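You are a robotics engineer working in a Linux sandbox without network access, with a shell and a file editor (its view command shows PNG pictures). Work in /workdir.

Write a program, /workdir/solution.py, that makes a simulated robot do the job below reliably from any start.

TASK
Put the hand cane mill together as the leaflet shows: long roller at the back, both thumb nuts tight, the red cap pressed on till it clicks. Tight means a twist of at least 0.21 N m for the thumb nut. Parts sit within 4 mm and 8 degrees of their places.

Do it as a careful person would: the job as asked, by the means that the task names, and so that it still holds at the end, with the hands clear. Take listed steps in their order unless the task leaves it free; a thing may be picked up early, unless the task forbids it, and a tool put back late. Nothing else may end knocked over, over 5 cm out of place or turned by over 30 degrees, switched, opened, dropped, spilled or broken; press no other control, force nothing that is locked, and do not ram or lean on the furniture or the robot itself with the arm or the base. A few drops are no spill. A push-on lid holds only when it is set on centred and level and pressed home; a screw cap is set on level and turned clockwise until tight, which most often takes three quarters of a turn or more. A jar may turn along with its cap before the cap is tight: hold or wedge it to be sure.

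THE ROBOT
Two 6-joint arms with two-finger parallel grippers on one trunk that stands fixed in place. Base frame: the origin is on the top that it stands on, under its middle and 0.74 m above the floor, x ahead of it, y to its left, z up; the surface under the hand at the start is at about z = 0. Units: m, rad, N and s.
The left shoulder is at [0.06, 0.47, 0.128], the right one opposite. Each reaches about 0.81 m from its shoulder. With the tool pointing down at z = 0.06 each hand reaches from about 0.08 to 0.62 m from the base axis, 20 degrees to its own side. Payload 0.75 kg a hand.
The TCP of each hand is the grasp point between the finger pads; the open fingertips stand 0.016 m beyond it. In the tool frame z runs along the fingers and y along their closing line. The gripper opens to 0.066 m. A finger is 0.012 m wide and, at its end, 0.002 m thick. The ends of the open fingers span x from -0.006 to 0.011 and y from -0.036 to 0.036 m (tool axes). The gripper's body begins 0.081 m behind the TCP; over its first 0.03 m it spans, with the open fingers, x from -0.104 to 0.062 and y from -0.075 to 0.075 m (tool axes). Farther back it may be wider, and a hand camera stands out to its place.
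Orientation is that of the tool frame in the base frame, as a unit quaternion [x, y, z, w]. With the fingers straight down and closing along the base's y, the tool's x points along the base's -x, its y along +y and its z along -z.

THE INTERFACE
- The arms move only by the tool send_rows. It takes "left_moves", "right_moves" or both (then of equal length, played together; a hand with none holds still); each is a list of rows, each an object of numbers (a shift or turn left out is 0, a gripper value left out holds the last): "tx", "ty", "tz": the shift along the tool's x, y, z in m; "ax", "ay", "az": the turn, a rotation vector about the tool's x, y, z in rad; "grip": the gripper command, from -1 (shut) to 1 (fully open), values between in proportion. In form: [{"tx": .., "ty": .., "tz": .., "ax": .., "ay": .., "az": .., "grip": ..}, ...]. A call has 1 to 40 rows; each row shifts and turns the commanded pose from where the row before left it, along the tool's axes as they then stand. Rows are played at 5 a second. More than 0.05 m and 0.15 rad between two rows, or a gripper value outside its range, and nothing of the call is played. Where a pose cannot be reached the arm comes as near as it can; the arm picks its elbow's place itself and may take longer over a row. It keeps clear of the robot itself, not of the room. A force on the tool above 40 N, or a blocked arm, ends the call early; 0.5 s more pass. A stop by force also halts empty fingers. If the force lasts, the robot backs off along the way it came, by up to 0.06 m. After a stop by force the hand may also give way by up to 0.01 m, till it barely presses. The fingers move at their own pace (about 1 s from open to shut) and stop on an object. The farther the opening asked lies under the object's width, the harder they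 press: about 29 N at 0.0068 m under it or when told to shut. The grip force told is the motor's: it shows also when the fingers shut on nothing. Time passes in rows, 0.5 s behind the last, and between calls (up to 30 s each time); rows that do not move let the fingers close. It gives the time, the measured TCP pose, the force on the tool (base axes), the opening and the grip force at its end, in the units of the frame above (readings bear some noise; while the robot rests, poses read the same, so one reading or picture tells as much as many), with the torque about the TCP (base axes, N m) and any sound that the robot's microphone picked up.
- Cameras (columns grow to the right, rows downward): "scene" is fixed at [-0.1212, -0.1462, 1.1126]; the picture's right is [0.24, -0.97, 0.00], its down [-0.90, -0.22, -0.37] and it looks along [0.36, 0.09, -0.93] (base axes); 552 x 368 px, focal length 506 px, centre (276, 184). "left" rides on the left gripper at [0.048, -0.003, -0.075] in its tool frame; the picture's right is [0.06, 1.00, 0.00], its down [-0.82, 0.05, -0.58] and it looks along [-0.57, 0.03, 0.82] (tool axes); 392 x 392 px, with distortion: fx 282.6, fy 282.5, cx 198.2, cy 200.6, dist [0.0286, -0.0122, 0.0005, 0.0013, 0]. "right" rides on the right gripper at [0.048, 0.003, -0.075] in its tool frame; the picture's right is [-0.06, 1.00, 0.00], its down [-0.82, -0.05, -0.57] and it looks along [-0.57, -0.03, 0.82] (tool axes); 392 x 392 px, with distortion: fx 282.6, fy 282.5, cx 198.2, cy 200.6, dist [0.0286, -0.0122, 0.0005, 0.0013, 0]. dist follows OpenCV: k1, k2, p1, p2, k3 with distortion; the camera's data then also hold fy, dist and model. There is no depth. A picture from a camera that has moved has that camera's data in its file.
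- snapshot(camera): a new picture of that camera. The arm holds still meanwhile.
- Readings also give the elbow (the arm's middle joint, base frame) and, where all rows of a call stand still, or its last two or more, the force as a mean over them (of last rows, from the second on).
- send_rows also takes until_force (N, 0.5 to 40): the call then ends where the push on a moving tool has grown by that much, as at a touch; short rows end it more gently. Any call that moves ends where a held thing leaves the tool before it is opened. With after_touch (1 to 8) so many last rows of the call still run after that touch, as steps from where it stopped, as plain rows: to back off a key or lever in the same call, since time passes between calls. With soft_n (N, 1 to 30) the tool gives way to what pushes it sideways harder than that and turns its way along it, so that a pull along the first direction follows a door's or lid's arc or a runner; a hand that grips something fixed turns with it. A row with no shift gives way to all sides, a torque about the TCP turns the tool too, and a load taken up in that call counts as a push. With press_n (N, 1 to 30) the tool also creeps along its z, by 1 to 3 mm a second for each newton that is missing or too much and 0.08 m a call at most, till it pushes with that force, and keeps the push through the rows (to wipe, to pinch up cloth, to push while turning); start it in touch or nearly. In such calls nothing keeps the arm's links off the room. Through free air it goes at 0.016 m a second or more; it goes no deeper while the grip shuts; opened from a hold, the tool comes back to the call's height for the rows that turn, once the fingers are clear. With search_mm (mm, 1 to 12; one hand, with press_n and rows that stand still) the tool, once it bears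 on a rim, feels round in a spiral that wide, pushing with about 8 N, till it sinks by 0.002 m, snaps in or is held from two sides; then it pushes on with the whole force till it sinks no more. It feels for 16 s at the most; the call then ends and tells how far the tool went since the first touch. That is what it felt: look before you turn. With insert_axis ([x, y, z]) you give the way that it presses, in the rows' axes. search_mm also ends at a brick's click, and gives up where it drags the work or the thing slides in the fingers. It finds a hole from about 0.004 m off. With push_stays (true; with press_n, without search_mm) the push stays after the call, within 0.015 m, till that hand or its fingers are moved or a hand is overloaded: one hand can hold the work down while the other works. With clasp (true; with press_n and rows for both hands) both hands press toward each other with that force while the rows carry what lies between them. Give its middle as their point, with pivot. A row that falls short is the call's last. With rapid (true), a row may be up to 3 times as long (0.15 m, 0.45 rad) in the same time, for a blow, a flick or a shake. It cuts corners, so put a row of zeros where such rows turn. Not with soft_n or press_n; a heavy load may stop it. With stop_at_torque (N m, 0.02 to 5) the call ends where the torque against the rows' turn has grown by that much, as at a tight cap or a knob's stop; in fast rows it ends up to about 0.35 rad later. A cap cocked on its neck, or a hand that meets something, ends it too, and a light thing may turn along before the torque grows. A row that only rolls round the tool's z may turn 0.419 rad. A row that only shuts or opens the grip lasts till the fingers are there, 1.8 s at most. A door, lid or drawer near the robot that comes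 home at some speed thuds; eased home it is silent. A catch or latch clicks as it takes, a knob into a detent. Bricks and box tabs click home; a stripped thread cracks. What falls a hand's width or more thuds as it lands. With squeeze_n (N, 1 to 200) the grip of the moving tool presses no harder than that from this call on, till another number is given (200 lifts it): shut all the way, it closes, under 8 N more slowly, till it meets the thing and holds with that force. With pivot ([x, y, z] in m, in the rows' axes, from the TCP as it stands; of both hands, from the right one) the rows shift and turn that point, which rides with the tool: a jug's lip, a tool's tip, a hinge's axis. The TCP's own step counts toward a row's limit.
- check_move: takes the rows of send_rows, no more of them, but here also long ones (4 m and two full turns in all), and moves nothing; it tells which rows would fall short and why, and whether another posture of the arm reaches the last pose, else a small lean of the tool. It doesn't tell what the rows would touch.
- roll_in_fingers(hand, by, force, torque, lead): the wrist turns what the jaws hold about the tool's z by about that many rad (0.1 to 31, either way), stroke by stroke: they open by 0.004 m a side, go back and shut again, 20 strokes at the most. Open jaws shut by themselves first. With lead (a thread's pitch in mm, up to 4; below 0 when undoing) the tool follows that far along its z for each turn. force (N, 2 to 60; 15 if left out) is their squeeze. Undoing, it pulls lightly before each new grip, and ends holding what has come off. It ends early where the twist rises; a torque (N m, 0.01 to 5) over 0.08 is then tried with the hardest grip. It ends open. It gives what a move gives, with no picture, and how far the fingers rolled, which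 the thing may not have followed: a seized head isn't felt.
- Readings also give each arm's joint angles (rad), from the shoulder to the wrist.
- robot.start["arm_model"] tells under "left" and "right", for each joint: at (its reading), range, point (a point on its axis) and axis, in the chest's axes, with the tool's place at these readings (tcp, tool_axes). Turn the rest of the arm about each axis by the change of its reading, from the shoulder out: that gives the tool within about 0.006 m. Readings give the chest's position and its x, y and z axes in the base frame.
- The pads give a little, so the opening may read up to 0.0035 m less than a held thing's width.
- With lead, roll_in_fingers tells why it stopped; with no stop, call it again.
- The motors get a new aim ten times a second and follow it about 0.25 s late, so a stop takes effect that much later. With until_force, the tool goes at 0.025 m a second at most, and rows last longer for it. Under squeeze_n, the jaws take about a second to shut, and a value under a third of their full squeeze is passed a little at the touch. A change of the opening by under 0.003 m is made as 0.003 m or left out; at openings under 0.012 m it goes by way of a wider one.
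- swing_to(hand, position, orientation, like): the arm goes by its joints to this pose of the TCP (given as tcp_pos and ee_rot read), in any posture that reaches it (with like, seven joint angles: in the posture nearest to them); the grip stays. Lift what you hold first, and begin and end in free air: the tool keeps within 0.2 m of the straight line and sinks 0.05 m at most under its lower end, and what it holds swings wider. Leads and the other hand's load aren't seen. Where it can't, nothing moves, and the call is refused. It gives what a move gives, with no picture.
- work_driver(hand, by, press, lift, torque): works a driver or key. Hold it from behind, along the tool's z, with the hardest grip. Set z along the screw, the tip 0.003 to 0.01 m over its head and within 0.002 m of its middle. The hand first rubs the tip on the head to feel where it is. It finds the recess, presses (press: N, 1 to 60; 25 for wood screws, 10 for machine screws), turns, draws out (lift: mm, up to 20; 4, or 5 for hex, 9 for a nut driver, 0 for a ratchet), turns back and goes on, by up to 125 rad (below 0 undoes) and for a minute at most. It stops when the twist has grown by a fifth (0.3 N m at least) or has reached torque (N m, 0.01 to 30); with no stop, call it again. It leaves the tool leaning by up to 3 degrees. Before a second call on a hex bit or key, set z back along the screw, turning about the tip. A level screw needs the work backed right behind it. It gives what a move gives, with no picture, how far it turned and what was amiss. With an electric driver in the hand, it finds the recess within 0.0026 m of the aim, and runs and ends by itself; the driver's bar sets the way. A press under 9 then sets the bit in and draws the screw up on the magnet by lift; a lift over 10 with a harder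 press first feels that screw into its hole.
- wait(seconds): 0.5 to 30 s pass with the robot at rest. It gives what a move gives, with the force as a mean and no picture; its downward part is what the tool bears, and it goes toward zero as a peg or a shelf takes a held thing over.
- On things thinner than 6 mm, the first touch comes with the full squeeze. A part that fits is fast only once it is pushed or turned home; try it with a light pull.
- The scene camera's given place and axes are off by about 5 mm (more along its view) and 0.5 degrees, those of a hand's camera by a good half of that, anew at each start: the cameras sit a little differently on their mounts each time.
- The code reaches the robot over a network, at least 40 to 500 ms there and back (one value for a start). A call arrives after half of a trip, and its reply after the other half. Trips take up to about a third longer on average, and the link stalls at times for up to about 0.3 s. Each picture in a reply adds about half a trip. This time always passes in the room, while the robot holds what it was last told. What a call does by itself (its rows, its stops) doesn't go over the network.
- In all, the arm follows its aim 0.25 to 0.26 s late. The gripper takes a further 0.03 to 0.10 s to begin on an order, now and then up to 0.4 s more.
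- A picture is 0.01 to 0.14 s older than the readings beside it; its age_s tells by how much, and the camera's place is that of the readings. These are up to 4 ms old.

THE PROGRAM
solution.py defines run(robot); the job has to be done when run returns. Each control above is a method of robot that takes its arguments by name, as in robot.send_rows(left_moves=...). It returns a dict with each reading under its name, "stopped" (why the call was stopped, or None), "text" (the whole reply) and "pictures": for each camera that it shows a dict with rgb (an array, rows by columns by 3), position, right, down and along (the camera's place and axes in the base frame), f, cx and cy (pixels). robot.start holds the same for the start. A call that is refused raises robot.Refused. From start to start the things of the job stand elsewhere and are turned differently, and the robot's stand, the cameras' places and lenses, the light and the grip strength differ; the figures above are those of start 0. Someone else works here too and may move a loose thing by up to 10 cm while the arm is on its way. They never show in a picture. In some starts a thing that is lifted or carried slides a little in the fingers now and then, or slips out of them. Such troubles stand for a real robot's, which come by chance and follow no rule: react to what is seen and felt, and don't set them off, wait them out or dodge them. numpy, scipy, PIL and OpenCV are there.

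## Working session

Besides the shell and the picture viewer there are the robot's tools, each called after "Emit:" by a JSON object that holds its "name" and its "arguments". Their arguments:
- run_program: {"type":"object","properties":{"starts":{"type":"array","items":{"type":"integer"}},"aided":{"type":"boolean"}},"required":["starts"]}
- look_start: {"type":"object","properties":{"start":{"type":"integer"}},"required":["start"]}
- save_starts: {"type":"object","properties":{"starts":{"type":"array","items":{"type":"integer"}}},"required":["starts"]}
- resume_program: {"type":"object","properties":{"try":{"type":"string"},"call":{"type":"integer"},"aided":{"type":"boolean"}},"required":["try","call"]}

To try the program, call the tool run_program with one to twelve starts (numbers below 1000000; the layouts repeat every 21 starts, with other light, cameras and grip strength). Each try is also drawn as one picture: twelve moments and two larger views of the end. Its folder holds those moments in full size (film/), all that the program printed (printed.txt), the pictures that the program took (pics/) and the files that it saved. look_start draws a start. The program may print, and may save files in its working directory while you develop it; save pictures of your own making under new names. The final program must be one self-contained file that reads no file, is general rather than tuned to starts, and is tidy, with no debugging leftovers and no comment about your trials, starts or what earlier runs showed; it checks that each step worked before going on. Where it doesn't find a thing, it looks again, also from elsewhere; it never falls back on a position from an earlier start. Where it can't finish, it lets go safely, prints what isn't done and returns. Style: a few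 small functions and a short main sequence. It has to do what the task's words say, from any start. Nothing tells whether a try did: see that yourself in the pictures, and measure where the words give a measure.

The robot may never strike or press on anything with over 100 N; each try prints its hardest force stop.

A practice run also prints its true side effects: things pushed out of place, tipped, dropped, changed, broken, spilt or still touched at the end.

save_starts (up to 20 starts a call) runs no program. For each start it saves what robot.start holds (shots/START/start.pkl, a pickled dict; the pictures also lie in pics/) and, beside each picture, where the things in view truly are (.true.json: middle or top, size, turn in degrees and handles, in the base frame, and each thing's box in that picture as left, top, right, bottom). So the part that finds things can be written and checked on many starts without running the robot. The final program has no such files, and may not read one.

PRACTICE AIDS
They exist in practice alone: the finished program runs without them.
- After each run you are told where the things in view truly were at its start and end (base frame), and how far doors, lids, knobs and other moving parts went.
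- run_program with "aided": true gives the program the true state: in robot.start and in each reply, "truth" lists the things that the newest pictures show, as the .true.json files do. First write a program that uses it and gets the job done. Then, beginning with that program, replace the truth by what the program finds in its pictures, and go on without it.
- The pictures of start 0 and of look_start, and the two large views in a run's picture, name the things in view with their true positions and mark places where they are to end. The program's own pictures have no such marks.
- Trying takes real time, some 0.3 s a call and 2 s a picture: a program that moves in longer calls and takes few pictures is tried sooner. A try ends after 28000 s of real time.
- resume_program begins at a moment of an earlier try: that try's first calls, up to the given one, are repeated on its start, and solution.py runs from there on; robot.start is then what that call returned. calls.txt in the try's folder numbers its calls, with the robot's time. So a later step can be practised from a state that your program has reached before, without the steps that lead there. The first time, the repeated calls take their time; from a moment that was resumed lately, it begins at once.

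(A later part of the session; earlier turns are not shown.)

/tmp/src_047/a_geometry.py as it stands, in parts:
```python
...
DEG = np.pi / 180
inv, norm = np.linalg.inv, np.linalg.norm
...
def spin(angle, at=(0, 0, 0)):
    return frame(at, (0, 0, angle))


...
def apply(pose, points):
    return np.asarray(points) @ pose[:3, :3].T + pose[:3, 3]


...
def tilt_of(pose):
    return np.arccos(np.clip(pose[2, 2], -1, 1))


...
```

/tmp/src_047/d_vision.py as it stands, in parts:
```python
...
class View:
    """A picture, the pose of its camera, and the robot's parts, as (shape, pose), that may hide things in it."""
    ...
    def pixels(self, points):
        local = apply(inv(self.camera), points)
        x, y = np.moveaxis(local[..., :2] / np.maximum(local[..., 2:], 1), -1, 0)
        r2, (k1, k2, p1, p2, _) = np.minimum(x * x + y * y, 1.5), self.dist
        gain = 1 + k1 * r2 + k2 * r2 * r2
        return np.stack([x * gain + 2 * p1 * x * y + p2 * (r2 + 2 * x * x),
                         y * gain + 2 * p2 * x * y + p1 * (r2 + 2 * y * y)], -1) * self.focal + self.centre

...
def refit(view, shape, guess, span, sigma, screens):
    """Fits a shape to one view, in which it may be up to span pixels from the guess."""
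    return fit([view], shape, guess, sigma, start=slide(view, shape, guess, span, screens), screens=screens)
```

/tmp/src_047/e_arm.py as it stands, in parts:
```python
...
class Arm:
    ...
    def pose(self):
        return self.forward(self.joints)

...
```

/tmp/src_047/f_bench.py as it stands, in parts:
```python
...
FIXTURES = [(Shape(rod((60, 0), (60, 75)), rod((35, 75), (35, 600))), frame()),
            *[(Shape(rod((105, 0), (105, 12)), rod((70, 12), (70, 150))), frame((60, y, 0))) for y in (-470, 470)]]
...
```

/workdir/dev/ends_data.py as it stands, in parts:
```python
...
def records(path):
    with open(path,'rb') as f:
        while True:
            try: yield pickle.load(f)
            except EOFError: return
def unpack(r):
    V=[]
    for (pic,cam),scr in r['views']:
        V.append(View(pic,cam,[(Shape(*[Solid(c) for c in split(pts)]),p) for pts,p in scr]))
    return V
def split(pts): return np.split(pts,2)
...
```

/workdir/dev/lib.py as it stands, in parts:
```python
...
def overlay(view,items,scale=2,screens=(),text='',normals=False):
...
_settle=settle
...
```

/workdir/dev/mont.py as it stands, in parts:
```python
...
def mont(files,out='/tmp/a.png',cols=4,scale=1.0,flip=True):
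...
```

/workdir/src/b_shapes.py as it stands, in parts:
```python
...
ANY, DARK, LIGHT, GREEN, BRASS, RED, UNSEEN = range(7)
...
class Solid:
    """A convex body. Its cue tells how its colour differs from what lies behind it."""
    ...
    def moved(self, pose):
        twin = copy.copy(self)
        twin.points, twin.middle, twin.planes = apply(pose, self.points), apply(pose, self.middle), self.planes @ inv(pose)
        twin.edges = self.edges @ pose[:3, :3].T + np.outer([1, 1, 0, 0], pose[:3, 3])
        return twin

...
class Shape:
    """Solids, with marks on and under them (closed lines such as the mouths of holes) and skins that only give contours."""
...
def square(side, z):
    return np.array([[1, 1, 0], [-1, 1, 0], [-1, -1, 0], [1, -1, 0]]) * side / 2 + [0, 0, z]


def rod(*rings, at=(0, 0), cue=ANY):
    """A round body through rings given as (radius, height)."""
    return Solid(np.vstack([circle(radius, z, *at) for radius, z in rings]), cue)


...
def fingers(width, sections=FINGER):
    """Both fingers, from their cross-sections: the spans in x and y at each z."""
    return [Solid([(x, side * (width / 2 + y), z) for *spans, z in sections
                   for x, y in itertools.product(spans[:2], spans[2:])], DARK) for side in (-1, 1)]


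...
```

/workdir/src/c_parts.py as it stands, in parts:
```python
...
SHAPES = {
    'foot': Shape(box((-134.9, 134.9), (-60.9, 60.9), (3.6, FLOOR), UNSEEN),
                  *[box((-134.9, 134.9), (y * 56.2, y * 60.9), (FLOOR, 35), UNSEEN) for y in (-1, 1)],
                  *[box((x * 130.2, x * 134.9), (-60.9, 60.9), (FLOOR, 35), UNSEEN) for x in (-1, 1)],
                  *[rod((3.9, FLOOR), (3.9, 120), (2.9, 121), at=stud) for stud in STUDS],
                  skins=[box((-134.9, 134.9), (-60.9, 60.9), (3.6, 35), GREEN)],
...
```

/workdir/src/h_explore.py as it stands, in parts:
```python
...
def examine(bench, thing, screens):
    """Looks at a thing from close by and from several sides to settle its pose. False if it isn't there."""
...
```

View /tmp/a.png

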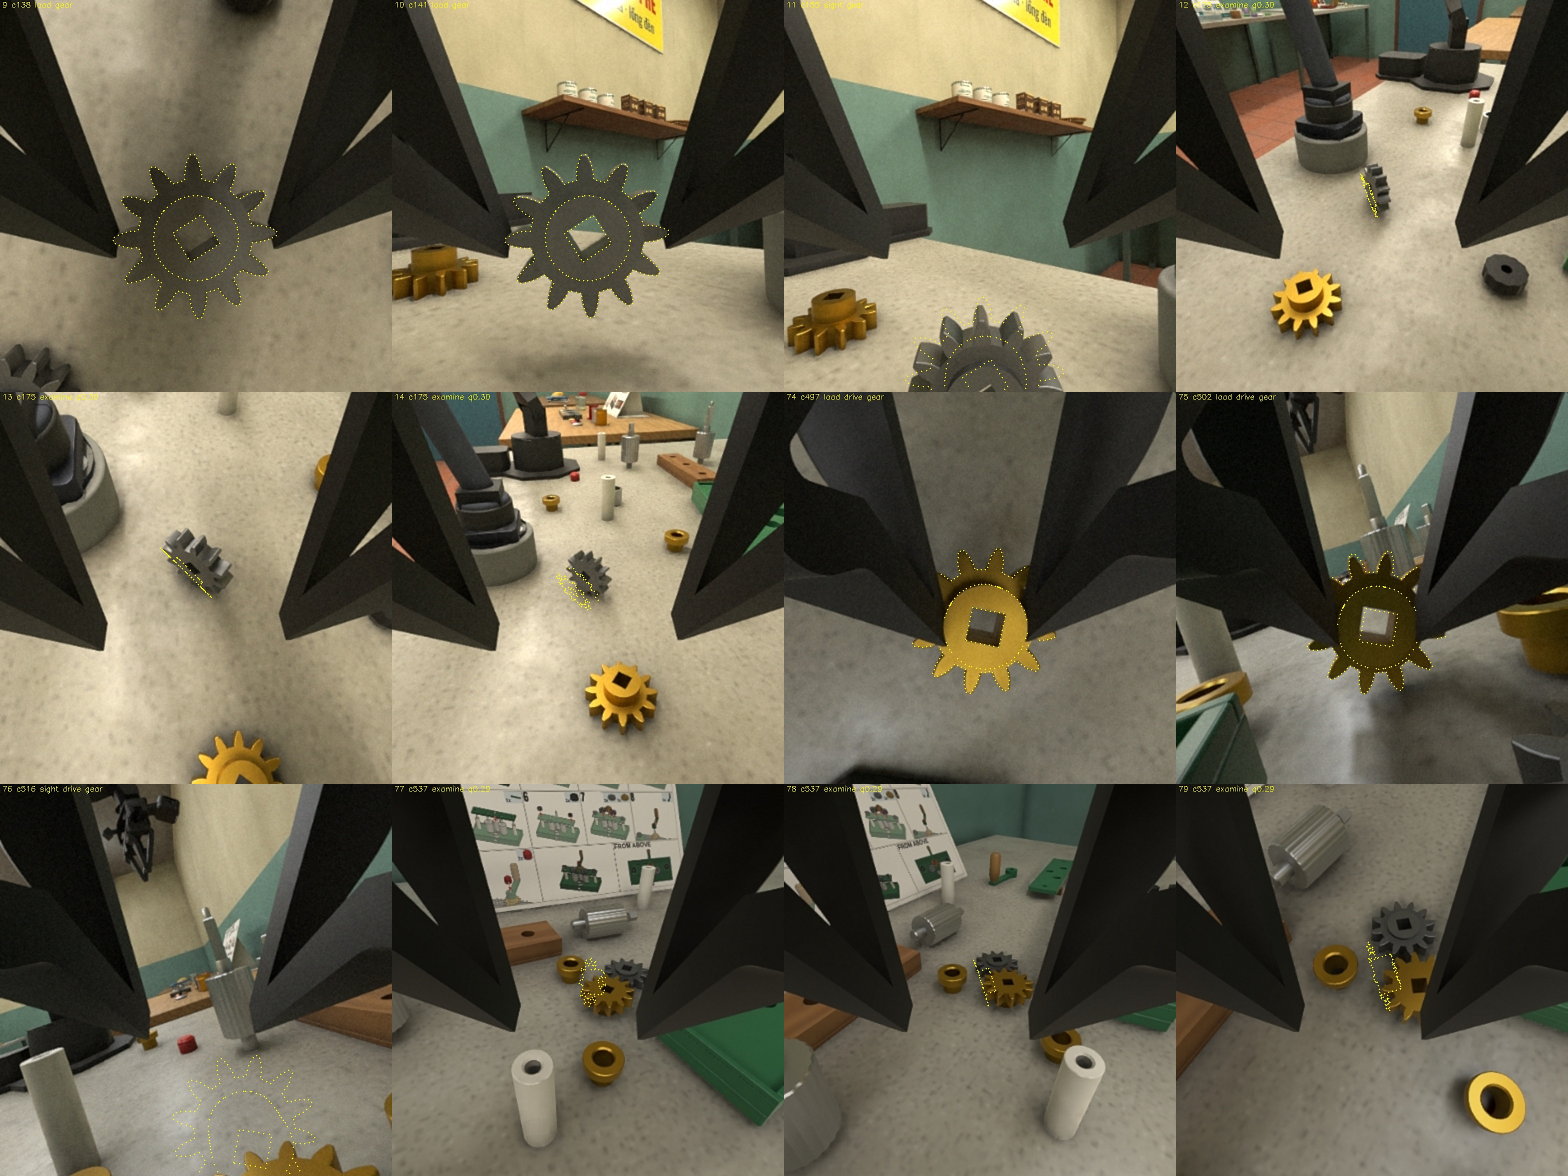

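```bash
cd /workdir/dev; export OMP_NUM_THREADS=1 OPENBLAS_NUM_THREADS=1; cat > ends_t3.py <<'EOF'
from ends_data import *
def rich(top,mode):
    flank = [(18, 2.7), (20.5, 2.6), (23, 2.1), (25.9, 0.8)]
    tooth = np.array([(r, -w, 11.8) for r, w in flank] + [(r, w, 11.8) for r, w in flank[::-1]])
    places=[spin(k*30*DEG) for k in range(12)]
    teeth = np.vstack([apply(p, tooth) for p in places])
    solid=Solid(np.r_[tooth,tooth*[1,1,0]],UNSEEN)
    tips=[(apply(p,np.array([(25.95,0,0),(25.95,0,11.8)])),ANY) for p in places]
    return Shape(rod((18, 0), (18, 11.8), cue=UNSEEN), rod((13, 11.8), (13, top)), *[solid.moved(p) for p in places],
                 marks=[(teeth, ANY),(teeth * [1, 1, 0], ANY), (square(10.5, top), DARK)]+tips*mode, under=[(square(10.5, 0), DARK)])
if __name__=='__main__':
    ims=[]
    for run,k in (('048_start17',1),):
        r=list(records(f'/workdir/runs/{run}/examine.pkl'))[k]; V=unpack(r); scr=[(SHAPES[n],P) for n,P in r['screens']]+FIXTURES
        print('guess',apply(r['guess'],SHAPES['gear'].core),r['guess'][:3,2])
        for sh in (SHAPES['gear'],rich(15,0),rich(15,1)):
            t=time.time(); f=lib._settle(V,sh,r['guess'],scr); print(round(f.quality,2),f.count,apply(f.pose,sh.core),f.pose[:3,2],round(time.time()-t,1))
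            for v in V:
                u,w=v.pixels(apply(f.pose,sh.core)[None])[0]; im=overlay(v,[(sh,f.pose)],3)[::-1,::-1].copy(); ims.append(cv2.getRectSubPix(im,(380,380),(float(u*3),float(w*3))))
    mont(ims,'/tmp/a.png',4,1.0,flip=False)
    # recorded close views
    for p in sorted(glob.glob('/workdir/runs/048_*/views.pkl')):
        for r in records(p):
            if r['kind']=='sight' and r['things'][r['thing']]['name']=='gear':
                T=r['things'][r['thing']]['pose']; tl=round(tilt_of(T)/DEG)
                if not 60<tl<130 and r['call']%4: continue
                v=View(*r['view'],[(Shape(*fingers(r['width'])),r['pose'])]); o=[]
                for sh in (SHAPES['gear'],rich(15,0),rich(15,1)):
                    f=refit(v,sh,r['before'][0],r['span'],r['sigma'],[]); o.append(f'{f.quality:.2f}/{norm(apply(f.pose,sh.core)-apply(T,sh.core)):.1f}')
                print(p.split('/')[-2],r['call'],tl,*o)
EOF
timeout 560 python3 ends_t3.py | awk '{printf "%s | ", $0; if (NR%2==0||NR<5) print ""}'
```

```text
guess [ 96.94 -93.16  25.5 ] [-0.9  -0.45  0.  ] | 
0.28 507 [  98.43 -100.07   23.9 ] [-0.78 -0.56 -0.28] 2.2 | 
0.29 584 [102.64 -92.49  16.13] [-0.87 -0.49 -0.02] 2.2 | 
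0.73 750 [101.47 -78.52  23.77] [ 0.7   0.72 -0.  ] 2.6 | 
048_start0 136 1 0.78/0.0 0.74/0.0 0.71/0.1 | 048_start0 159 90 0.77/0.0 0.83/0.5 0.55/2.1 | 
048_start0 165 90 0.82/0.0 0.84/0.0 0.75/0.9 | 048_start0 168 90 0.79/0.0 0.81/0.0 0.80/0.4 | 
048_start0 170 90 0.76/0.0 0.79/0.0 0.77/0.2 | 048_start0 220 180 0.96/0.3 0.96/0.3 0.96/0.0 | 
048_start0 251 90 0.75/0.0 0.78/0.0 0.76/1.7 | 048_start0 255 90 0.58/0.0 0.65/0.4 0.67/0.3 | 
048_start0 258 90 0.66/0.0 0.72/0.3 0.70/0.7 | 048_start0 260 90 0.72/0.0 0.76/0.6 0.73/0.3 | 
048_start12 159 90 0.69/0.0 0.76/0.0 0.69/1.3 | 048_start12 163 90 0.65/0.1 0.67/0.2 0.68/1.2 | 
048_start12 166 90 0.66/0.1 0.68/0.1 0.74/0.9 | 048_start12 168 90 0.75/0.2 0.77/0.2 0.75/1.1 | 
048_start12 216 180 0.97/0.2 0.97/0.2 0.97/0.5 | 048_start12 224 180 0.86/0.0 0.86/0.0 0.76/0.3 | 
048_start12 248 90 0.76/0.1 0.75/0.1 0.71/0.6 | 048_start12 252 90 0.47/0.0 0.58/0.7 0.58/0.9 | 
048_start12 255 90 0.50/0.0 0.62/0.6 0.62/0.8 | 048_start12 257 90 0.60/0.0 0.71/0.7 0.70/1.0 | 
048_start14 156 90 0.67/0.0 0.73/0.4 0.71/0.4 | 048_start14 162 90 0.80/0.7 0.81/0.6 0.80/1.8 | 
048_start14 165 90 0.79/0.2 0.82/0.2 0.79/0.8 | 048_start14 167 90 0.78/0.1 0.81/0.0 0.77/0.4 | 
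048_start14 246 90 0.68/0.1 0.68/0.1 0.64/0.5 | 048_start14 252 90 0.67/0.0 0.84/2.0 0.76/2.9 | 
048_start14 255 90 0.77/0.0 0.79/0.2 0.77/0.9 | 048_start14 257 90 0.72/0.0 0.75/0.0 0.71/0.2 | 
048_start17 155 89 0.24/1.8 0.28/1.8 0.20/1.7 | 048_start2 128 0 0.78/0.0 0.78/0.0 0.79/0.7 | 
048_start2 155 90 0.65/0.0 0.67/0.3 0.66/0.2 | 048_start2 161 90 0.81/0.0 0.84/0.0 0.74/0.9 | 
048_start2 164 90 0.77/0.0 0.81/0.0 0.76/0.4 | 048_start2 166 90 0.80/0.0 0.83/0.0 0.80/0.0 | 
048_start2 200 0 0.72/0.0 0.72/0.1 0.74/0.2 | 048_start2 208 0 0.94/0.0 0.90/0.4 0.78/0.3 | 
048_start2 234 90 0.70/0.0 0.71/0.4 0.64/0.9 | 048_start2 240 90 0.76/0.0 0.79/0.0 0.76/0.9 | 
048_start2 243 90 0.78/0.0 0.81/0.0 0.78/0.5 | 048_start2 245 90 0.78/0.0 0.81/0.1 0.79/0.0 | 
048_start2 284 0 0.73/0.0 0.75/0.4 0.68/0.2 | 048_start20 158 90 0.77/0.0 0.77/0.5 0.74/0.4 | 
048_start20 164 90 0.86/0.3 0.91/0.2 0.83/1.0 | 048_start20 167 90 0.88/0.1 0.90/0.0 0.84/0.5 | 
048_start20 169 90 0.83/0.0 0.87/0.0 0.86/0.2 | 048_start20 192 180 0.80/0.3 0.82/0.2 0.77/0.4 | 
048_start20 216 180 0.81/0.2 0.83/0.1 0.82/0.5 | 048_start20 224 180 0.82/0.0 0.85/0.0 0.73/0.6 | 
048_start20 247 90 0.74/0.1 0.75/0.1 0.71/0.2 | 048_start20 253 90 0.83/0.0 0.87/0.1 0.84/0.5 | 
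048_start20 256 90 0.84/0.0 0.87/0.1 0.82/0.3 | 048_start20 258 90 0.82/0.0 0.83/0.2 0.80/0.4 | 
048_start5 136 1 0.76/0.0 0.73/0.0 0.73/0.0 | 048_start5 161 90 0.81/0.0 0.83/0.1 0.78/0.1 | 
048_start5 167 90 0.90/0.2 0.92/0.3 0.84/0.7 | 048_start5 170 90 0.88/0.2 0.90/0.2 0.81/0.5 | 
048_start5 172 90 0.79/0.0 0.83/0.0 0.82/0.1 | 048_start5 228 180 0.85/0.0 0.87/0.0 0.75/0.4 | 
048_start5 251 90 0.76/0.0 0.78/0.1 0.72/0.7 | 048_start5 257 90 0.84/0.0 0.85/0.0 0.77/0.3 | 
048_start5 260 90 0.81/0.0 0.84/0.1 0.75/0.3 | 048_start5 262 90 0.79/0.0 0.81/0.1 0.84/0.6 | 
048_start9 136 0 0.93/0.0 0.85/0.9 0.74/0.2 | 048_start9 159 90 0.67/0.0 0.73/0.4 0.71/1.2 | 
048_start9 165 90 0.74/0.0 0.76/0.1 0.67/0.9 | 048_start9 168 90 0.77/0.0 0.81/0.1 0.72/0.5 | 
048_start9 170 90 0.78/0.0 0.80/0.0 0.74/0.3 | 048_start9 249 90 0.73/0.2 0.75/0.2 0.72/0.9 | 
048_start9 253 90 0.73/0.0 0.79/0.1 0.72/0.6 | 048_start9 256 90 0.79/0.0 0.82/0.1 0.75/0.4 | 
048_start9 258 90 0.76/0.0 0.80/0.3 0.82/0.7 | 
```

View /tmp/a.png

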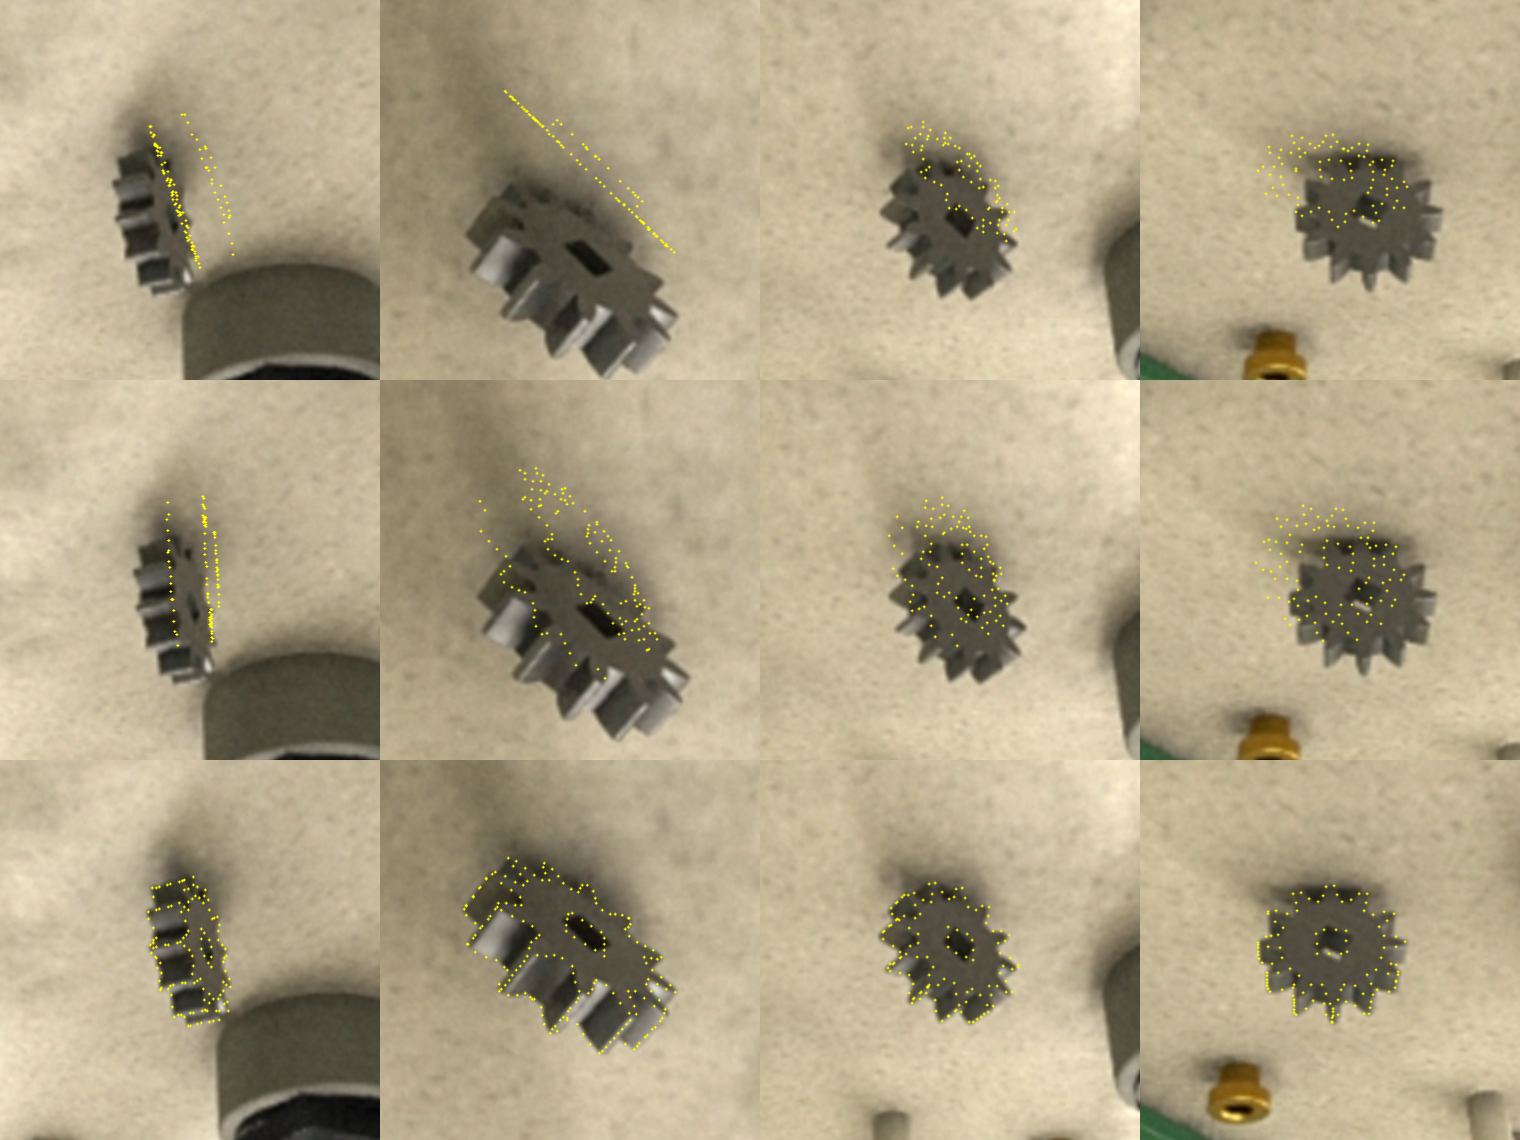

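```bash
cd /workdir; ls; ls src dev; wc -l src/*; diff -r /tmp/src_047 src | head -300
```

```text
__pycache__
dev
pics
runs
shots
solution.py
src
start0
dev:
M.pkl
__pycache__
allcal.py
an1.py
an10.py
an11.py
an12.py
an13.py
an14.py
an15.py
an2.py
an20.py
an21.py
an22.py
an23.py
an3.py
an30.py
an4.py
an40.py
an41.py
an42.py
an43.py
an5.py
an6.py
an7.py
an8.py
an9.py
base.py
br.py
build.py
capcal.py
chk.pkl
cl.py
cmp.py
d.sh
dims.py
dry.py
dry2.py
dry3.py
dry4.py
dry5.py
e2.py
ed.py
ends_data.py
ends_show.py
ends_t1.py
ends_t2.py
ends_t3.py
exp_bush.py
exp_flats.py
exp_nut.py
exp_plate.py
exp_upturn.py
fing.pkl
footcal.py
footcal2.py
footcal3.py
fr.py
grips.py
jt.py
jt2.py
kin.py
l.sh
lay.py
lib.py
lib_old.py
lying.pkl
m1.py
m2.py
m3.py
meas.py
mont.py
piv.py
piv2.py
piv3.py
piv4.py
plantest.py
plot.py
proto.py
proto2.py
rec.py
resume.txt
s.sh
s2_bush.pkl
s2_cal.pkl
s2_plate.pkl
s2_roll.pkl
s2_spacer.pkl
sq.py
steps.txt
stiff.py
stub.sh
studs.py
sv.py
t1.py
t10.py
t11.py
t12.py
t13.py
t14.py
t15.py
t16.py
t17.py
t18.py
t19.py
t2.py
t20.py
t21.py
t22.py
t23.py
t3.py
t30.py
t4.py
t40.py
t41.py
t42.py
t43.py
t44.py
t45.py
t5.py
t6.py
t7.py
t8.py
t9.py
tt.py
vis.py

src:
a_geometry.py
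b_shapes.py
c_parts.py
d_vision.py
e_arm.py
f_bench.py
g_finding.py
h_explore.py
i_plan.py
j_hands.py
k_job.py
    83 src/a_geometry.py
   167 src/b_shapes.py
   102 src/c_parts.py
   184 src/d_vision.py
   219 src/e_arm.py
   188 src/f_bench.py
   192 src/g_finding.py
   194 src/h_explore.py
   135 src/i_plan.py
   341 src/j_hands.py
   263 src/k_job.py
  2068 total
diff -r /tmp/src_047/b_shapes.py src/b_shapes.py
57c57,58
<         self.solids, self.marks, self.under, self.skins = solids, marks, under, skins
---
>         self.solids, self.marks, self.skins = solids, marks, skins
>         self.under = [(loop[::-1], cue) for loop, cue in under]
diff -r /tmp/src_047/c_parts.py src/c_parts.py
26a27,31
> def faces(height, marks, under=()):
>     """A shape of which only the marks show, on the face that is toward the eye."""
>     return Shape(rod((14, 0), (14, height), cue=UNSEEN), rod((1, 5), (1, 6)), marks=marks, under=under)
> 
> 
87a93,98
> 
> # The marks that tell top from bottom on the parts whose outline is much the same either way up.
> FACES = {'gear': faces(15, [(circle(13, 15), ANY), (square(10.5, 15), DARK)], [(square(10.5, 0), DARK)]),
>          'drive gear': faces(24, [(circle(13, 24), ANY), (square(10.5, 24), DARK)], [(square(10.5, 0), DARK)]),
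>          'nut': faces(16, [(circle(4, 16), DARK)], [(circle(4, 0), DARK)]),
>          'cup': faces(30, [(circle(12.9, 30), DARK)]), 'cap': faces(17, [], [(circle(3.6, 0), DARK)])}
diff -r /tmp/src_047/h_explore.py src/h_explore.py
129a130,143
> def which_way_up(views, name, pose, screens):
>     """The pose of a part that rests on one of its ends, turned over if the other face is the one that shows."""
>     shape = SHAPES[name]
> 
>     def merit(end):
>         return sum((view.support(*view.edges(FACES[name], end, screens, 2)[2:], 1) - 0.35).sum() for view in views)
> 
>     ends = [max(turns(end, 30, 90), key=merit) for end in (pose, end_for_end(shape, pose))]
>     ends = [fit(views, shape, end, (1.5, 1.5, 1.5, .05, .05, .05), frame(apply(pose, shape.core)), spans=(3, 2, 2), screens=screens).pose
>             for end in ends]
>     log('FACES', name, [(round(tilt_of(end) / DEG), round(merit(end))) for end in ends])
>     return max(ends, key=merit)
> 
> 
137a152,153
>     if thing.name in FACES and not thing.lying:
>         thing.pose = which_way_up(views, thing.name, thing.pose, screens)
diff -r /tmp/src_047/j_hands.py src/j_hands.py
5,8d4
< def square_hole(top):
<     return Shape(rod((13, 0), (13, top), cue=UNSEEN), rod((1, 0), (1, 1)), marks=[(square(10.5, top), DARK)])
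< 
< 
16c12
< SQUARES = {'gear': (square_hole(15), 30), 'drive gear': (square_hole(24), 30),
---
> SQUARES = {'gear': (faces(15, [(square(10.5, 15), DARK)]), 30), 'drive gear': (faces(24, [(square(10.5, 24), DARK)]), 30),
```

```bash
cd /workdir; cat src/a_geometry.py src/b_shapes.py src/c_parts.py
```

```text
"""Puts the hand cane mill together. Lengths are in mm, angles in rad, poses are 4 x 4 matrices."""
import copy
import itertools
from collections import namedtuple
from contextlib import contextmanager, suppress
from functools import cached_property, lru_cache, partial

import cv2
import numpy as np
from scipy.optimize import least_squares, linear_sum_assignment
from scipy.spatial import ConvexHull
from scipy.spatial.transform import Rotation

DEG = np.pi / 180
inv, norm = np.linalg.inv, np.linalg.norm


class Trouble(Exception):
    """A step did not go as planned."""


class Lost(Exception):
    """The job can't be finished."""


# ---------------------------------------------------------------- poses

def frame(shift=(0, 0, 0), turn=(0, 0, 0)):
    pose = np.eye(4)
    pose[:3, :3] = cv2.Rodrigues(np.array(turn, float))[0]
    pose[:3, 3] = shift
    return pose


def spin(angle, at=(0, 0, 0)):
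    return frame(at, (0, 0, angle))


def turns(pose, step, end=360):
    return [pose @ spin(angle * DEG) for angle in np.arange(0, end, step)]


def above(pose, height):
    return frame((0, 0, height)) @ pose


def apply(pose, points):
    return np.asarray(points) @ pose[:3, :3].T + pose[:3, 3]


def nudge(step):
    return frame(step[:3], step[3:])


def gap(a, b):
    """The shift and turn, in a's axes, that lead from pose a to pose b."""
    step = inv(a) @ b
    return np.r_[step[:3, 3], Rotation.from_matrix(step[:3, :3]).as_rotvec()]


def wrap(angle, period=2 * np.pi):
    return (angle + period / 2) % period - period / 2


def yaw_of(pose):
    return np.arctan2(pose[1, 0] - pose[0, 1], pose[0, 0] + pose[1, 1])


def tilt_of(pose):
    return np.arccos(np.clip(pose[2, 2], -1, 1))


def length(vectors):
    return np.sqrt(np.einsum('...i,...i', vectors, vectors))


def unit(vectors):
    return vectors / (length(vectors)[..., None] + 1e-12)


def tool_axes(heading, lean):
    """Fingers down, leaning toward the heading, closing across it; the camera is on the rear side."""
    return spin(heading) @ frame(turn=(0, np.pi - lean, 0))


# ---------------------------------------------------------------- shapes

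ANY, DARK, LIGHT, GREEN, BRASS, RED, UNSEEN = range(7)
COLOUR_STEPS = np.array([[0, 0, 0], [-.58, -.58, -.58], [.58, .58, .58], [-1, 1.2, -.2], [.8, .4, -1.2],
                         [1.2, -.8, -.4]], np.float32)


def bounds(points):
    middle = (points.min(0) + points.max(0)) / 2
    return middle, norm(points - middle, axis=1).max()


class Solid:
    """A convex body. Its cue tells how its colour differs from what lies behind it."""

    def __init__(self, points, cue=ANY):
        self.points, self.cue = np.array(points, float), cue
        hull = ConvexHull(self.points)
        self.planes = np.unique(hull.equations.round(5), axis=0)
        faces, edges = hull.equations[:, :3], []
        for i, k in itertools.product(range(len(faces)), range(3)):
            j = hull.neighbors[i, k]
            if j > i and faces[i] @ faces[j] < 0.9999:
                a, b = self.points[np.delete(hull.simplices[i], k)]
                forward = np.cross(faces[i], faces[j]) @ (b - a) > 0
                edges.append([a, b, faces[i], faces[j]] if forward else [b, a, faces[i], faces[j]])
        self.edges = np.array(edges)
        self.middle, self.radius = bounds(self.points)

    def moved(self, pose):
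        twin = copy.copy(self)
        twin.points, twin.middle, twin.planes = apply(pose, self.points), apply(pose, self.middle), self.planes @ inv(pose)
        twin.edges = self.edges @ pose[:3, :3].T + np.outer([1, 1, 0, 0], pose[:3, 3])
        return twin

    def contour(self, eye):
        """The edges that bound the body as seen from the eye, all running the same way round."""
        front = ((eye - self.edges[:, :1]) * self.edges[:, 2:]).sum(2) > 0
        return np.concatenate([self.edges[front[:, 0] & ~front[:, 1], :2],
                               self.edges[front[:, 1] & ~front[:, 0], 1::-1]])

    def hides(self, eye, points, pad):
        rate = self.planes[:, :3] @ (points - eye).T + 1e-9
        cross = (pad - self.planes @ np.r_[eye, 1])[:, None] / rate
        return np.where(rate < 0, cross, 0).max(0).clip(0) < np.where(rate > 0, cross, 1).min(0).clip(None, 1)

    def distance(self, points):
        return (self.planes[:, :3] @ points.T + self.planes[:, 3:]).max(0)


class Shape:
    """Solids, with marks on and under them (closed lines such as the mouths of holes) and skins that only give contours."""

    def __init__(self, *solids, marks=(), under=(), skins=()):
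        self.solids, self.marks, self.skins = solids, marks, skins
        self.under = [(loop[::-1], cue) for loop, cue in under]
        self.drawn = [solid for solid in (*solids, *skins) if solid.cue != UNSEEN]
        self.points = np.vstack([solid.points for solid in solids])
        self.middle, self.radius = bounds(self.points)
        self.height, self.core = self.points[:, 2].max(), max(solids, key=lambda solid: solid.radius).middle

    @cached_property
    def cloud(self):
        """Points along all edges, a few millimetres apart."""
        points = np.vstack([np.linspace(a, b, int(norm(b - a) / 4) + 2)
                            for solid in self.solids for a, b in solid.edges[:, :2]])
        return points[np.unique(np.round(points / 3), axis=0, return_index=True)[1]]

    def hides(self, eye, points, pad):
        hidden, rays = np.zeros(len(points), bool), unit(points - eye)
        for solid in self.solids:
            ahead = solid.middle - eye
            near = ~hidden & (ahead @ ahead - (rays @ ahead) ** 2 < (solid.radius + 1) ** 2)
            if near.any():
                hidden[near] = solid.hides(eye, points[near], pad)
        return hidden

    def distance(self, points):
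        return np.min([solid.distance(points) for solid in self.solids], 0)

    def outline(self, eye, step):
        """Points on the edges that show from the eye, with their directions and cues."""
        lines = [(solid.contour(eye), solid.cue) for solid in self.drawn]
        solid_count = sum(len(ends) for ends, _ in lines)
        lines += [(np.stack([loop, np.roll(loop, -1, 0)], 1), cue) for loop, cue in (*self.marks, *self.under * int(eye[2] < 0))]
        ends = np.concatenate([ends for ends, _ in lines])
        cues = np.concatenate([np.full(len(ends), cue) for ends, cue in lines])
        run = ends[:, 1] - ends[:, 0]
        reached = np.cumsum(norm(run, axis=1))
        marks = np.arange(step / 2, reached[-1], step)
        i = np.searchsorted(reached, marks)
        along = unit(run[i])
        points = ends[i, 1] - along * (reached[i] - marks)[:, None]
        beside = points + 0.2 * unit(np.cross(points - eye, along))
        inner = (i < solid_count) & self.hides(eye, 3 * beside - 2 * eye, 0)
        shown = ~self.hides(eye, np.where((i < solid_count)[:, None], beside, points), -0.1)
        return points[shown], along[shown], np.where(inner, ANY, cues[i])[shown]


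def merged(parts):
    """One shape made of several, given as (shape, pose)."""
    return Shape(*[solid.moved(pose) for shape, pose in parts for solid in shape.solids],
                 marks=[(apply(pose, loop), cue) for shape, pose in parts for loop, cue in shape.marks],
                 skins=[skin.moved(pose) for shape, pose in parts for skin in shape.skins])


def resting(shape, attitude, spot):
    """The pose, turned like the attitude, in which a shape has its core over a spot and its lowest point as high."""
    under = np.r_[apply(attitude, shape.core)[:2], apply(attitude, shape.points)[:, 2].min()]
    return frame(spot - under) @ attitude


def end_for_end(shape, pose):
    return pose @ frame(shape.core, (0, np.pi, 0)) @ frame(-shape.core)


def circle(radius, z, x=0, y=0, sides=40):
    angles = np.arange(sides) * 2 * np.pi / sides
    return np.c_[x + radius * np.cos(angles), y + radius * np.sin(angles), np.full(sides, z)]


def square(side, z):
    return np.array([[1, 1, 0], [-1, 1, 0], [-1, -1, 0], [1, -1, 0]]) * side / 2 + [0, 0, z]


def rod(*rings, at=(0, 0), cue=ANY):
    """A round body through rings given as (radius, height)."""
    return Solid(np.vstack([circle(radius, z, *at) for radius, z in rings]), cue)


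def box(xs, ys, zs, cue=ANY):
    return Solid(list(itertools.product(xs, ys, zs)), cue)


FINGER = [(-1.7, 8.2, -0.06, 1.65, 16.1), (-14.8, 15.4, 3.6, 17.6, -20), (-26, 21, 6.6, 32, -50), (-16, 16, 9, 38, -81)]


def fingers(width, sections=FINGER):
    """Both fingers, from their cross-sections: the spans in x and y at each z."""
    return [Solid([(x, side * (width / 2 + y), z) for *spans, z in sections
                   for x, y in itertools.product(spans[:2], spans[2:])], DARK) for side in (-1, 1)]


HAND_BODY = (box((-30, 30), (-75, 75), (-108, -81)), box((30, 62), (-13, 13), (-100, -72)),
             box((-114, -30), (-23, 23), (-142, -98)), box((-42, 25), (-35, 35), (-235, -108)))
UPPER_ARM = Shape(box((-25, 30), (-35, 35), (130, 330)), box((-25, 90), (-45, 45), (265, 335)))
FOREARM = Shape(box((-28, 28), (-40, 40), (0, 320)))


@lru_cache
def hand(width):
    return Shape(*fingers(width), *HAND_BODY)


def clearance(movers, obstacles):
    """The least distance between two sets of (shape, pose), up to 30; the table counts too."""
    least, middles = 30, np.array([apply(place, other.middle) for other, place in obstacles])
    for shape, pose in movers:
        corners, back = apply(pose, shape.points), inv(pose)
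        least = min(least, corners[:, 2].min() + 8)
        for (other, place), apart in zip(obstacles, shape.distance(apply(back, middles))):
            if apart < other.radius + least and other.distance(apply(inv(place) @ pose, [shape.middle]))[0] < shape.radius + least:
                least = min(least, shape.distance(apply(back @ place, other.cloud)).min(),
                            other.distance(apply(inv(place), corners)).min())
    return least


# ---------------------------------------------------------------- the mill's parts

FLOOR = 30
BEARINGS = [(0, 22.6), (-39.85, -0.45), (39.85, -0.45)]
STUDS = [(-105.3, 11.25), (105.3, 11.25)]
CUP_SEAT = (0, -33)
PLATE_Y = 11.4


def roller(top, *extra):
    return Shape(rod((6.5, 0), (7.5, 1), (7.5, 17)), rod((21.3, 17), (22, 17.7), (22, 73.7), (21.3, 74.4)),
                 rod((7.5, 74.4), (7.5, 88.6)), Solid(np.r_[square(9.9, 88.6), square(9.9, top - 1), square(8, top)]), *extra,
                 marks=[(circle(21.3, 74.4), ANY), (circle(21.3, 17), ANY)])


def gear(top):
    flank = [(18, 2.7), (20.5, 2.6), (23, 2.1), (25.9, 0.8)]
    tooth = [(r, -w, 11.8) for r, w in flank] + [(r, w, 11.8) for r, w in flank[::-1]]
    teeth = np.vstack([apply(spin(k * 30 * DEG), tooth) for k in range(12)])
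    blades = [box((18, 25.5), (-0.8, 0.8), (0, 11.8), UNSEEN).moved(spin(k * 30 * DEG)) for k in range(12)]
    return Shape(rod((18, 0), (18, 11.8), cue=UNSEEN), rod((13, 11.8), (13, top)), *blades,
                 marks=[(teeth, ANY), (square(10.5, top), DARK)], under=[(teeth * [1, 1, 0], ANY), (square(10.5, 0), DARK)])


def faces(height, marks, under=()):
    """A shape of which only the marks show, on the face that is toward the eye."""
    return Shape(rod((14, 0), (14, height), cue=UNSEEN), rod((1, 5), (1, 6)), marks=marks, under=under)


SHAPES = {
    'foot': Shape(box((-134.9, 134.9), (-60.9, 60.9), (3.6, FLOOR), UNSEEN),
                  *[box((-134.9, 134.9), (y * 56.2, y * 60.9), (FLOOR, 35), UNSEEN) for y in (-1, 1)],
                  *[box((x * 130.2, x * 134.9), (-60.9, 60.9), (FLOOR, 35), UNSEEN) for x in (-1, 1)],
                  *[rod((3.9, FLOOR), (3.9, 120), (2.9, 121), at=stud) for stud in STUDS],
                  skins=[box((-134.9, 134.9), (-60.9, 60.9), (3.6, 35), GREEN)],
                  marks=[(circle(11.3, FLOOR, *at), DARK) for at in BEARINGS]
                  + [(circle(17.2, FLOOR, *CUP_SEAT), DARK)]),
    'bush': Shape(rod((10.2, 0), (11, .8), (11, 13.5), cue=BRASS), rod((16, 13.5), (16, 21.9), (15.4, 22.5), cue=BRASS),
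                  marks=[(circle(9.2, 22.5), ANY), (circle(15.7, 22.3), ANY)], under=[(circle(8, 0), ANY)]),
    'cup': Shape(rod((14, 0), (16, 2), (16, 29.3), (15.3, 30)), marks=[(circle(12.9, 30), DARK)]),
    'short roller': roller(104),
    'long roller': roller(128.5, rod((3.4, 128.5), (3.4, 137.7), (1.8, 140))),
    'spacer': Shape(rod((11, 0), (11, 69)), marks=[(circle(11, 69), LIGHT), (circle(5, 69), DARK)],
                    under=[(circle(11, 0), ANY), (circle(5, 0), DARK)]),
    'plate': Shape(box((-123, 123), (-27, 27), (0, 8), GREEN),
                   marks=[(circle(8.1, 8, x, y - PLATE_Y), ANY) for x, y in BEARINGS]
                   + [(circle(4.5, 8, x, y - PLATE_Y), ANY) for x, y in STUDS]),
    'nut': Shape(rod((11, 0), (11, 6), cue=DARK), rod((15.9, 6), (15.9, 16), cue=DARK),
                 marks=[(circle(4, 16), DARK), (circle(15.8, 16), DARK)], under=[(circle(4, 0), DARK)]),
    'gear': gear(15),
    'drive gear': gear(24),
    'crank': Shape(rod((14, 0), (14, 16), cue=GREEN), box((-7.5, 7.5), (0, 86), (0, 6.5), GREEN),
                   rod((7.3, 6.5), (10.8, 14), (10.8, 58), (7.9, 63), at=(0, 76.5), cue=BRASS),
                   marks=[(square(10.4, 16), DARK)]),
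    'cap': Shape(rod((10.85, 0), (10.85, 13.5), (8.1, 17), cue=RED), under=[(circle(3.6, 0), DARK)]),
    'rack': Shape(box((-118, 118), (-29, 29), (0, 19), BRASS), marks=[(circle(8.6, 19, x), DARK) for x in (-82, 0, 82)]),
    'plate rest': Shape(box((-95, 95), (-38, 38), (0, 8))),
    'leaflet': Shape(Solid([(x, y, z) for x, z in ((0, 0), (140, 275), (170, 0)) for y in (-210, 210)], UNSEEN),
                     marks=[(np.array([(-1, 210, 0), (-1, -210, 0), (139, -210, 275), (139, 210, 275)]), ANY)]),
    'wall': Shape(box((0, 100), (-800, 800), (0, 600))),
    'unexplored table': Shape(box((-100, 800), (-800, 800), (0, 135))),
    'unexplored back': Shape(box((540, 800), (-800, 800), (135, 600))),
}

# How a part is held: its width there, how far down the fingertips go, the hand's headings, and whether on flats.
Hold = namedtuple('Hold', 'width tips headings flats', defaults=(range(0, 360, 15), False))
HOLDS = {'cup': Hold(32, 19), 'bush': Hold(32, 16), 'spacer': Hold(22, 48), 'nut': Hold(32, 6), 'cap': Hold(22, 4),
         'short roller': Hold(10, 90, (0, 180, 90, 270), True), 'long roller': Hold(10, 108, (0, 180, 90, 270), True),
         'plate': Hold(54, 1, (0, 180), True), 'gear': Hold(52, 2.5, range(0, 360, 30)), 'drive gear': Hold(26, 14.5),
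         'crank': Hold(28, 9.5, (0, 180, 15, 195, -15, 165, 30, 210, -30, 150))}
UPTURNED_HOLDS = {'cup': Hold(32, 19), 'bush': Hold(32, 1.5), 'nut': Hold(32, 2), 'cap': Hold(22, 6),
                  'gear': Hold(52, 5, range(0, 360, 30)), 'drive gear': Hold(52, 14, range(0, 360, 30))}
ROLLERS = 'short roller', 'long roller'

# How a thing is found: how many there are, its tint, the height that it stands at, and its turns in degrees.
Kind = namedtuple('Kind', 'count tint height turns')
ROUND, ANY_TURN = [0], np.arange(0, 360, 7.5)
KINDS = {'leaflet': Kind(1, ANY, 0, range(-30, 31, 4)), 'foot': Kind(1, GREEN, 0, ANY_TURN),
         'plate': Kind(1, GREEN, 14, ANY_TURN), 'rack': Kind(1, BRASS, 0, ANY_TURN[:24]),
         'crank': Kind(1, GREEN, 0, ANY_TURN), 'drive gear': Kind(1, BRASS, 0, [0, 10, 20]),
         'bush': Kind(3, BRASS, 0, ROUND), 'cap': Kind(1, RED, 0, ROUND), 'nut': Kind(2, ANY, 0, ROUND),
         'gear': Kind(2, ANY, 0, [0, 10, 20]), 'cup': Kind(1, ANY, 0, ROUND), 'spacer': Kind(2, ANY, 0, ROUND),
         'long roller': Kind(1, ANY, 0, ROUND), 'short roller': Kind(2, ANY, 0, ROUND)}
MAY_LIE = {'spacer'}, {*ROLLERS}
RACK_FLOOR = 7

# The tilts, in degrees, at which a thing may come to rest after a fall, and the heights of the mill's flat tops.
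FALLEN = {**dict.fromkeys(UPTURNED_HOLDS, (0, 90, 180)), **dict.fromkeys(('spacer', *ROLLERS), (0, 90)),
          'bush': (0, 69, 90, 180), 'crank': (0, 90, -90)}
DECKS = FLOOR, 107

# The marks that tell top from bottom on the parts whose outline is much the same either way up.
FACES = {'gear': faces(15, [(circle(13, 15), ANY), (square(10.5, 15), DARK)], [(square(10.5, 0), DARK)]),
         'drive gear': faces(24, [(circle(13, 24), ANY), (square(10.5, 24), DARK)], [(square(10.5, 0), DARK)]),
         'nut': faces(16, [(circle(4, 16), DARK)], [(circle(4, 0), DARK)]),
         'cup': faces(30, [(circle(12.9, 30), DARK)]), 'cap': faces(17, [], [(circle(3.6, 0), DARK)])}

# A roller's flutes help to tell it from other things, though not to fix its place.
FLUTES = [(np.array([point, point + [0, 0, 45]]), ANY) for point in circle(22.1, 23, sides=8)]
LOOKS = SHAPES | {name: Shape(*SHAPES[name].solids, marks=SHAPES[name].marks + FLUTES) for name in ROLLERS}
```

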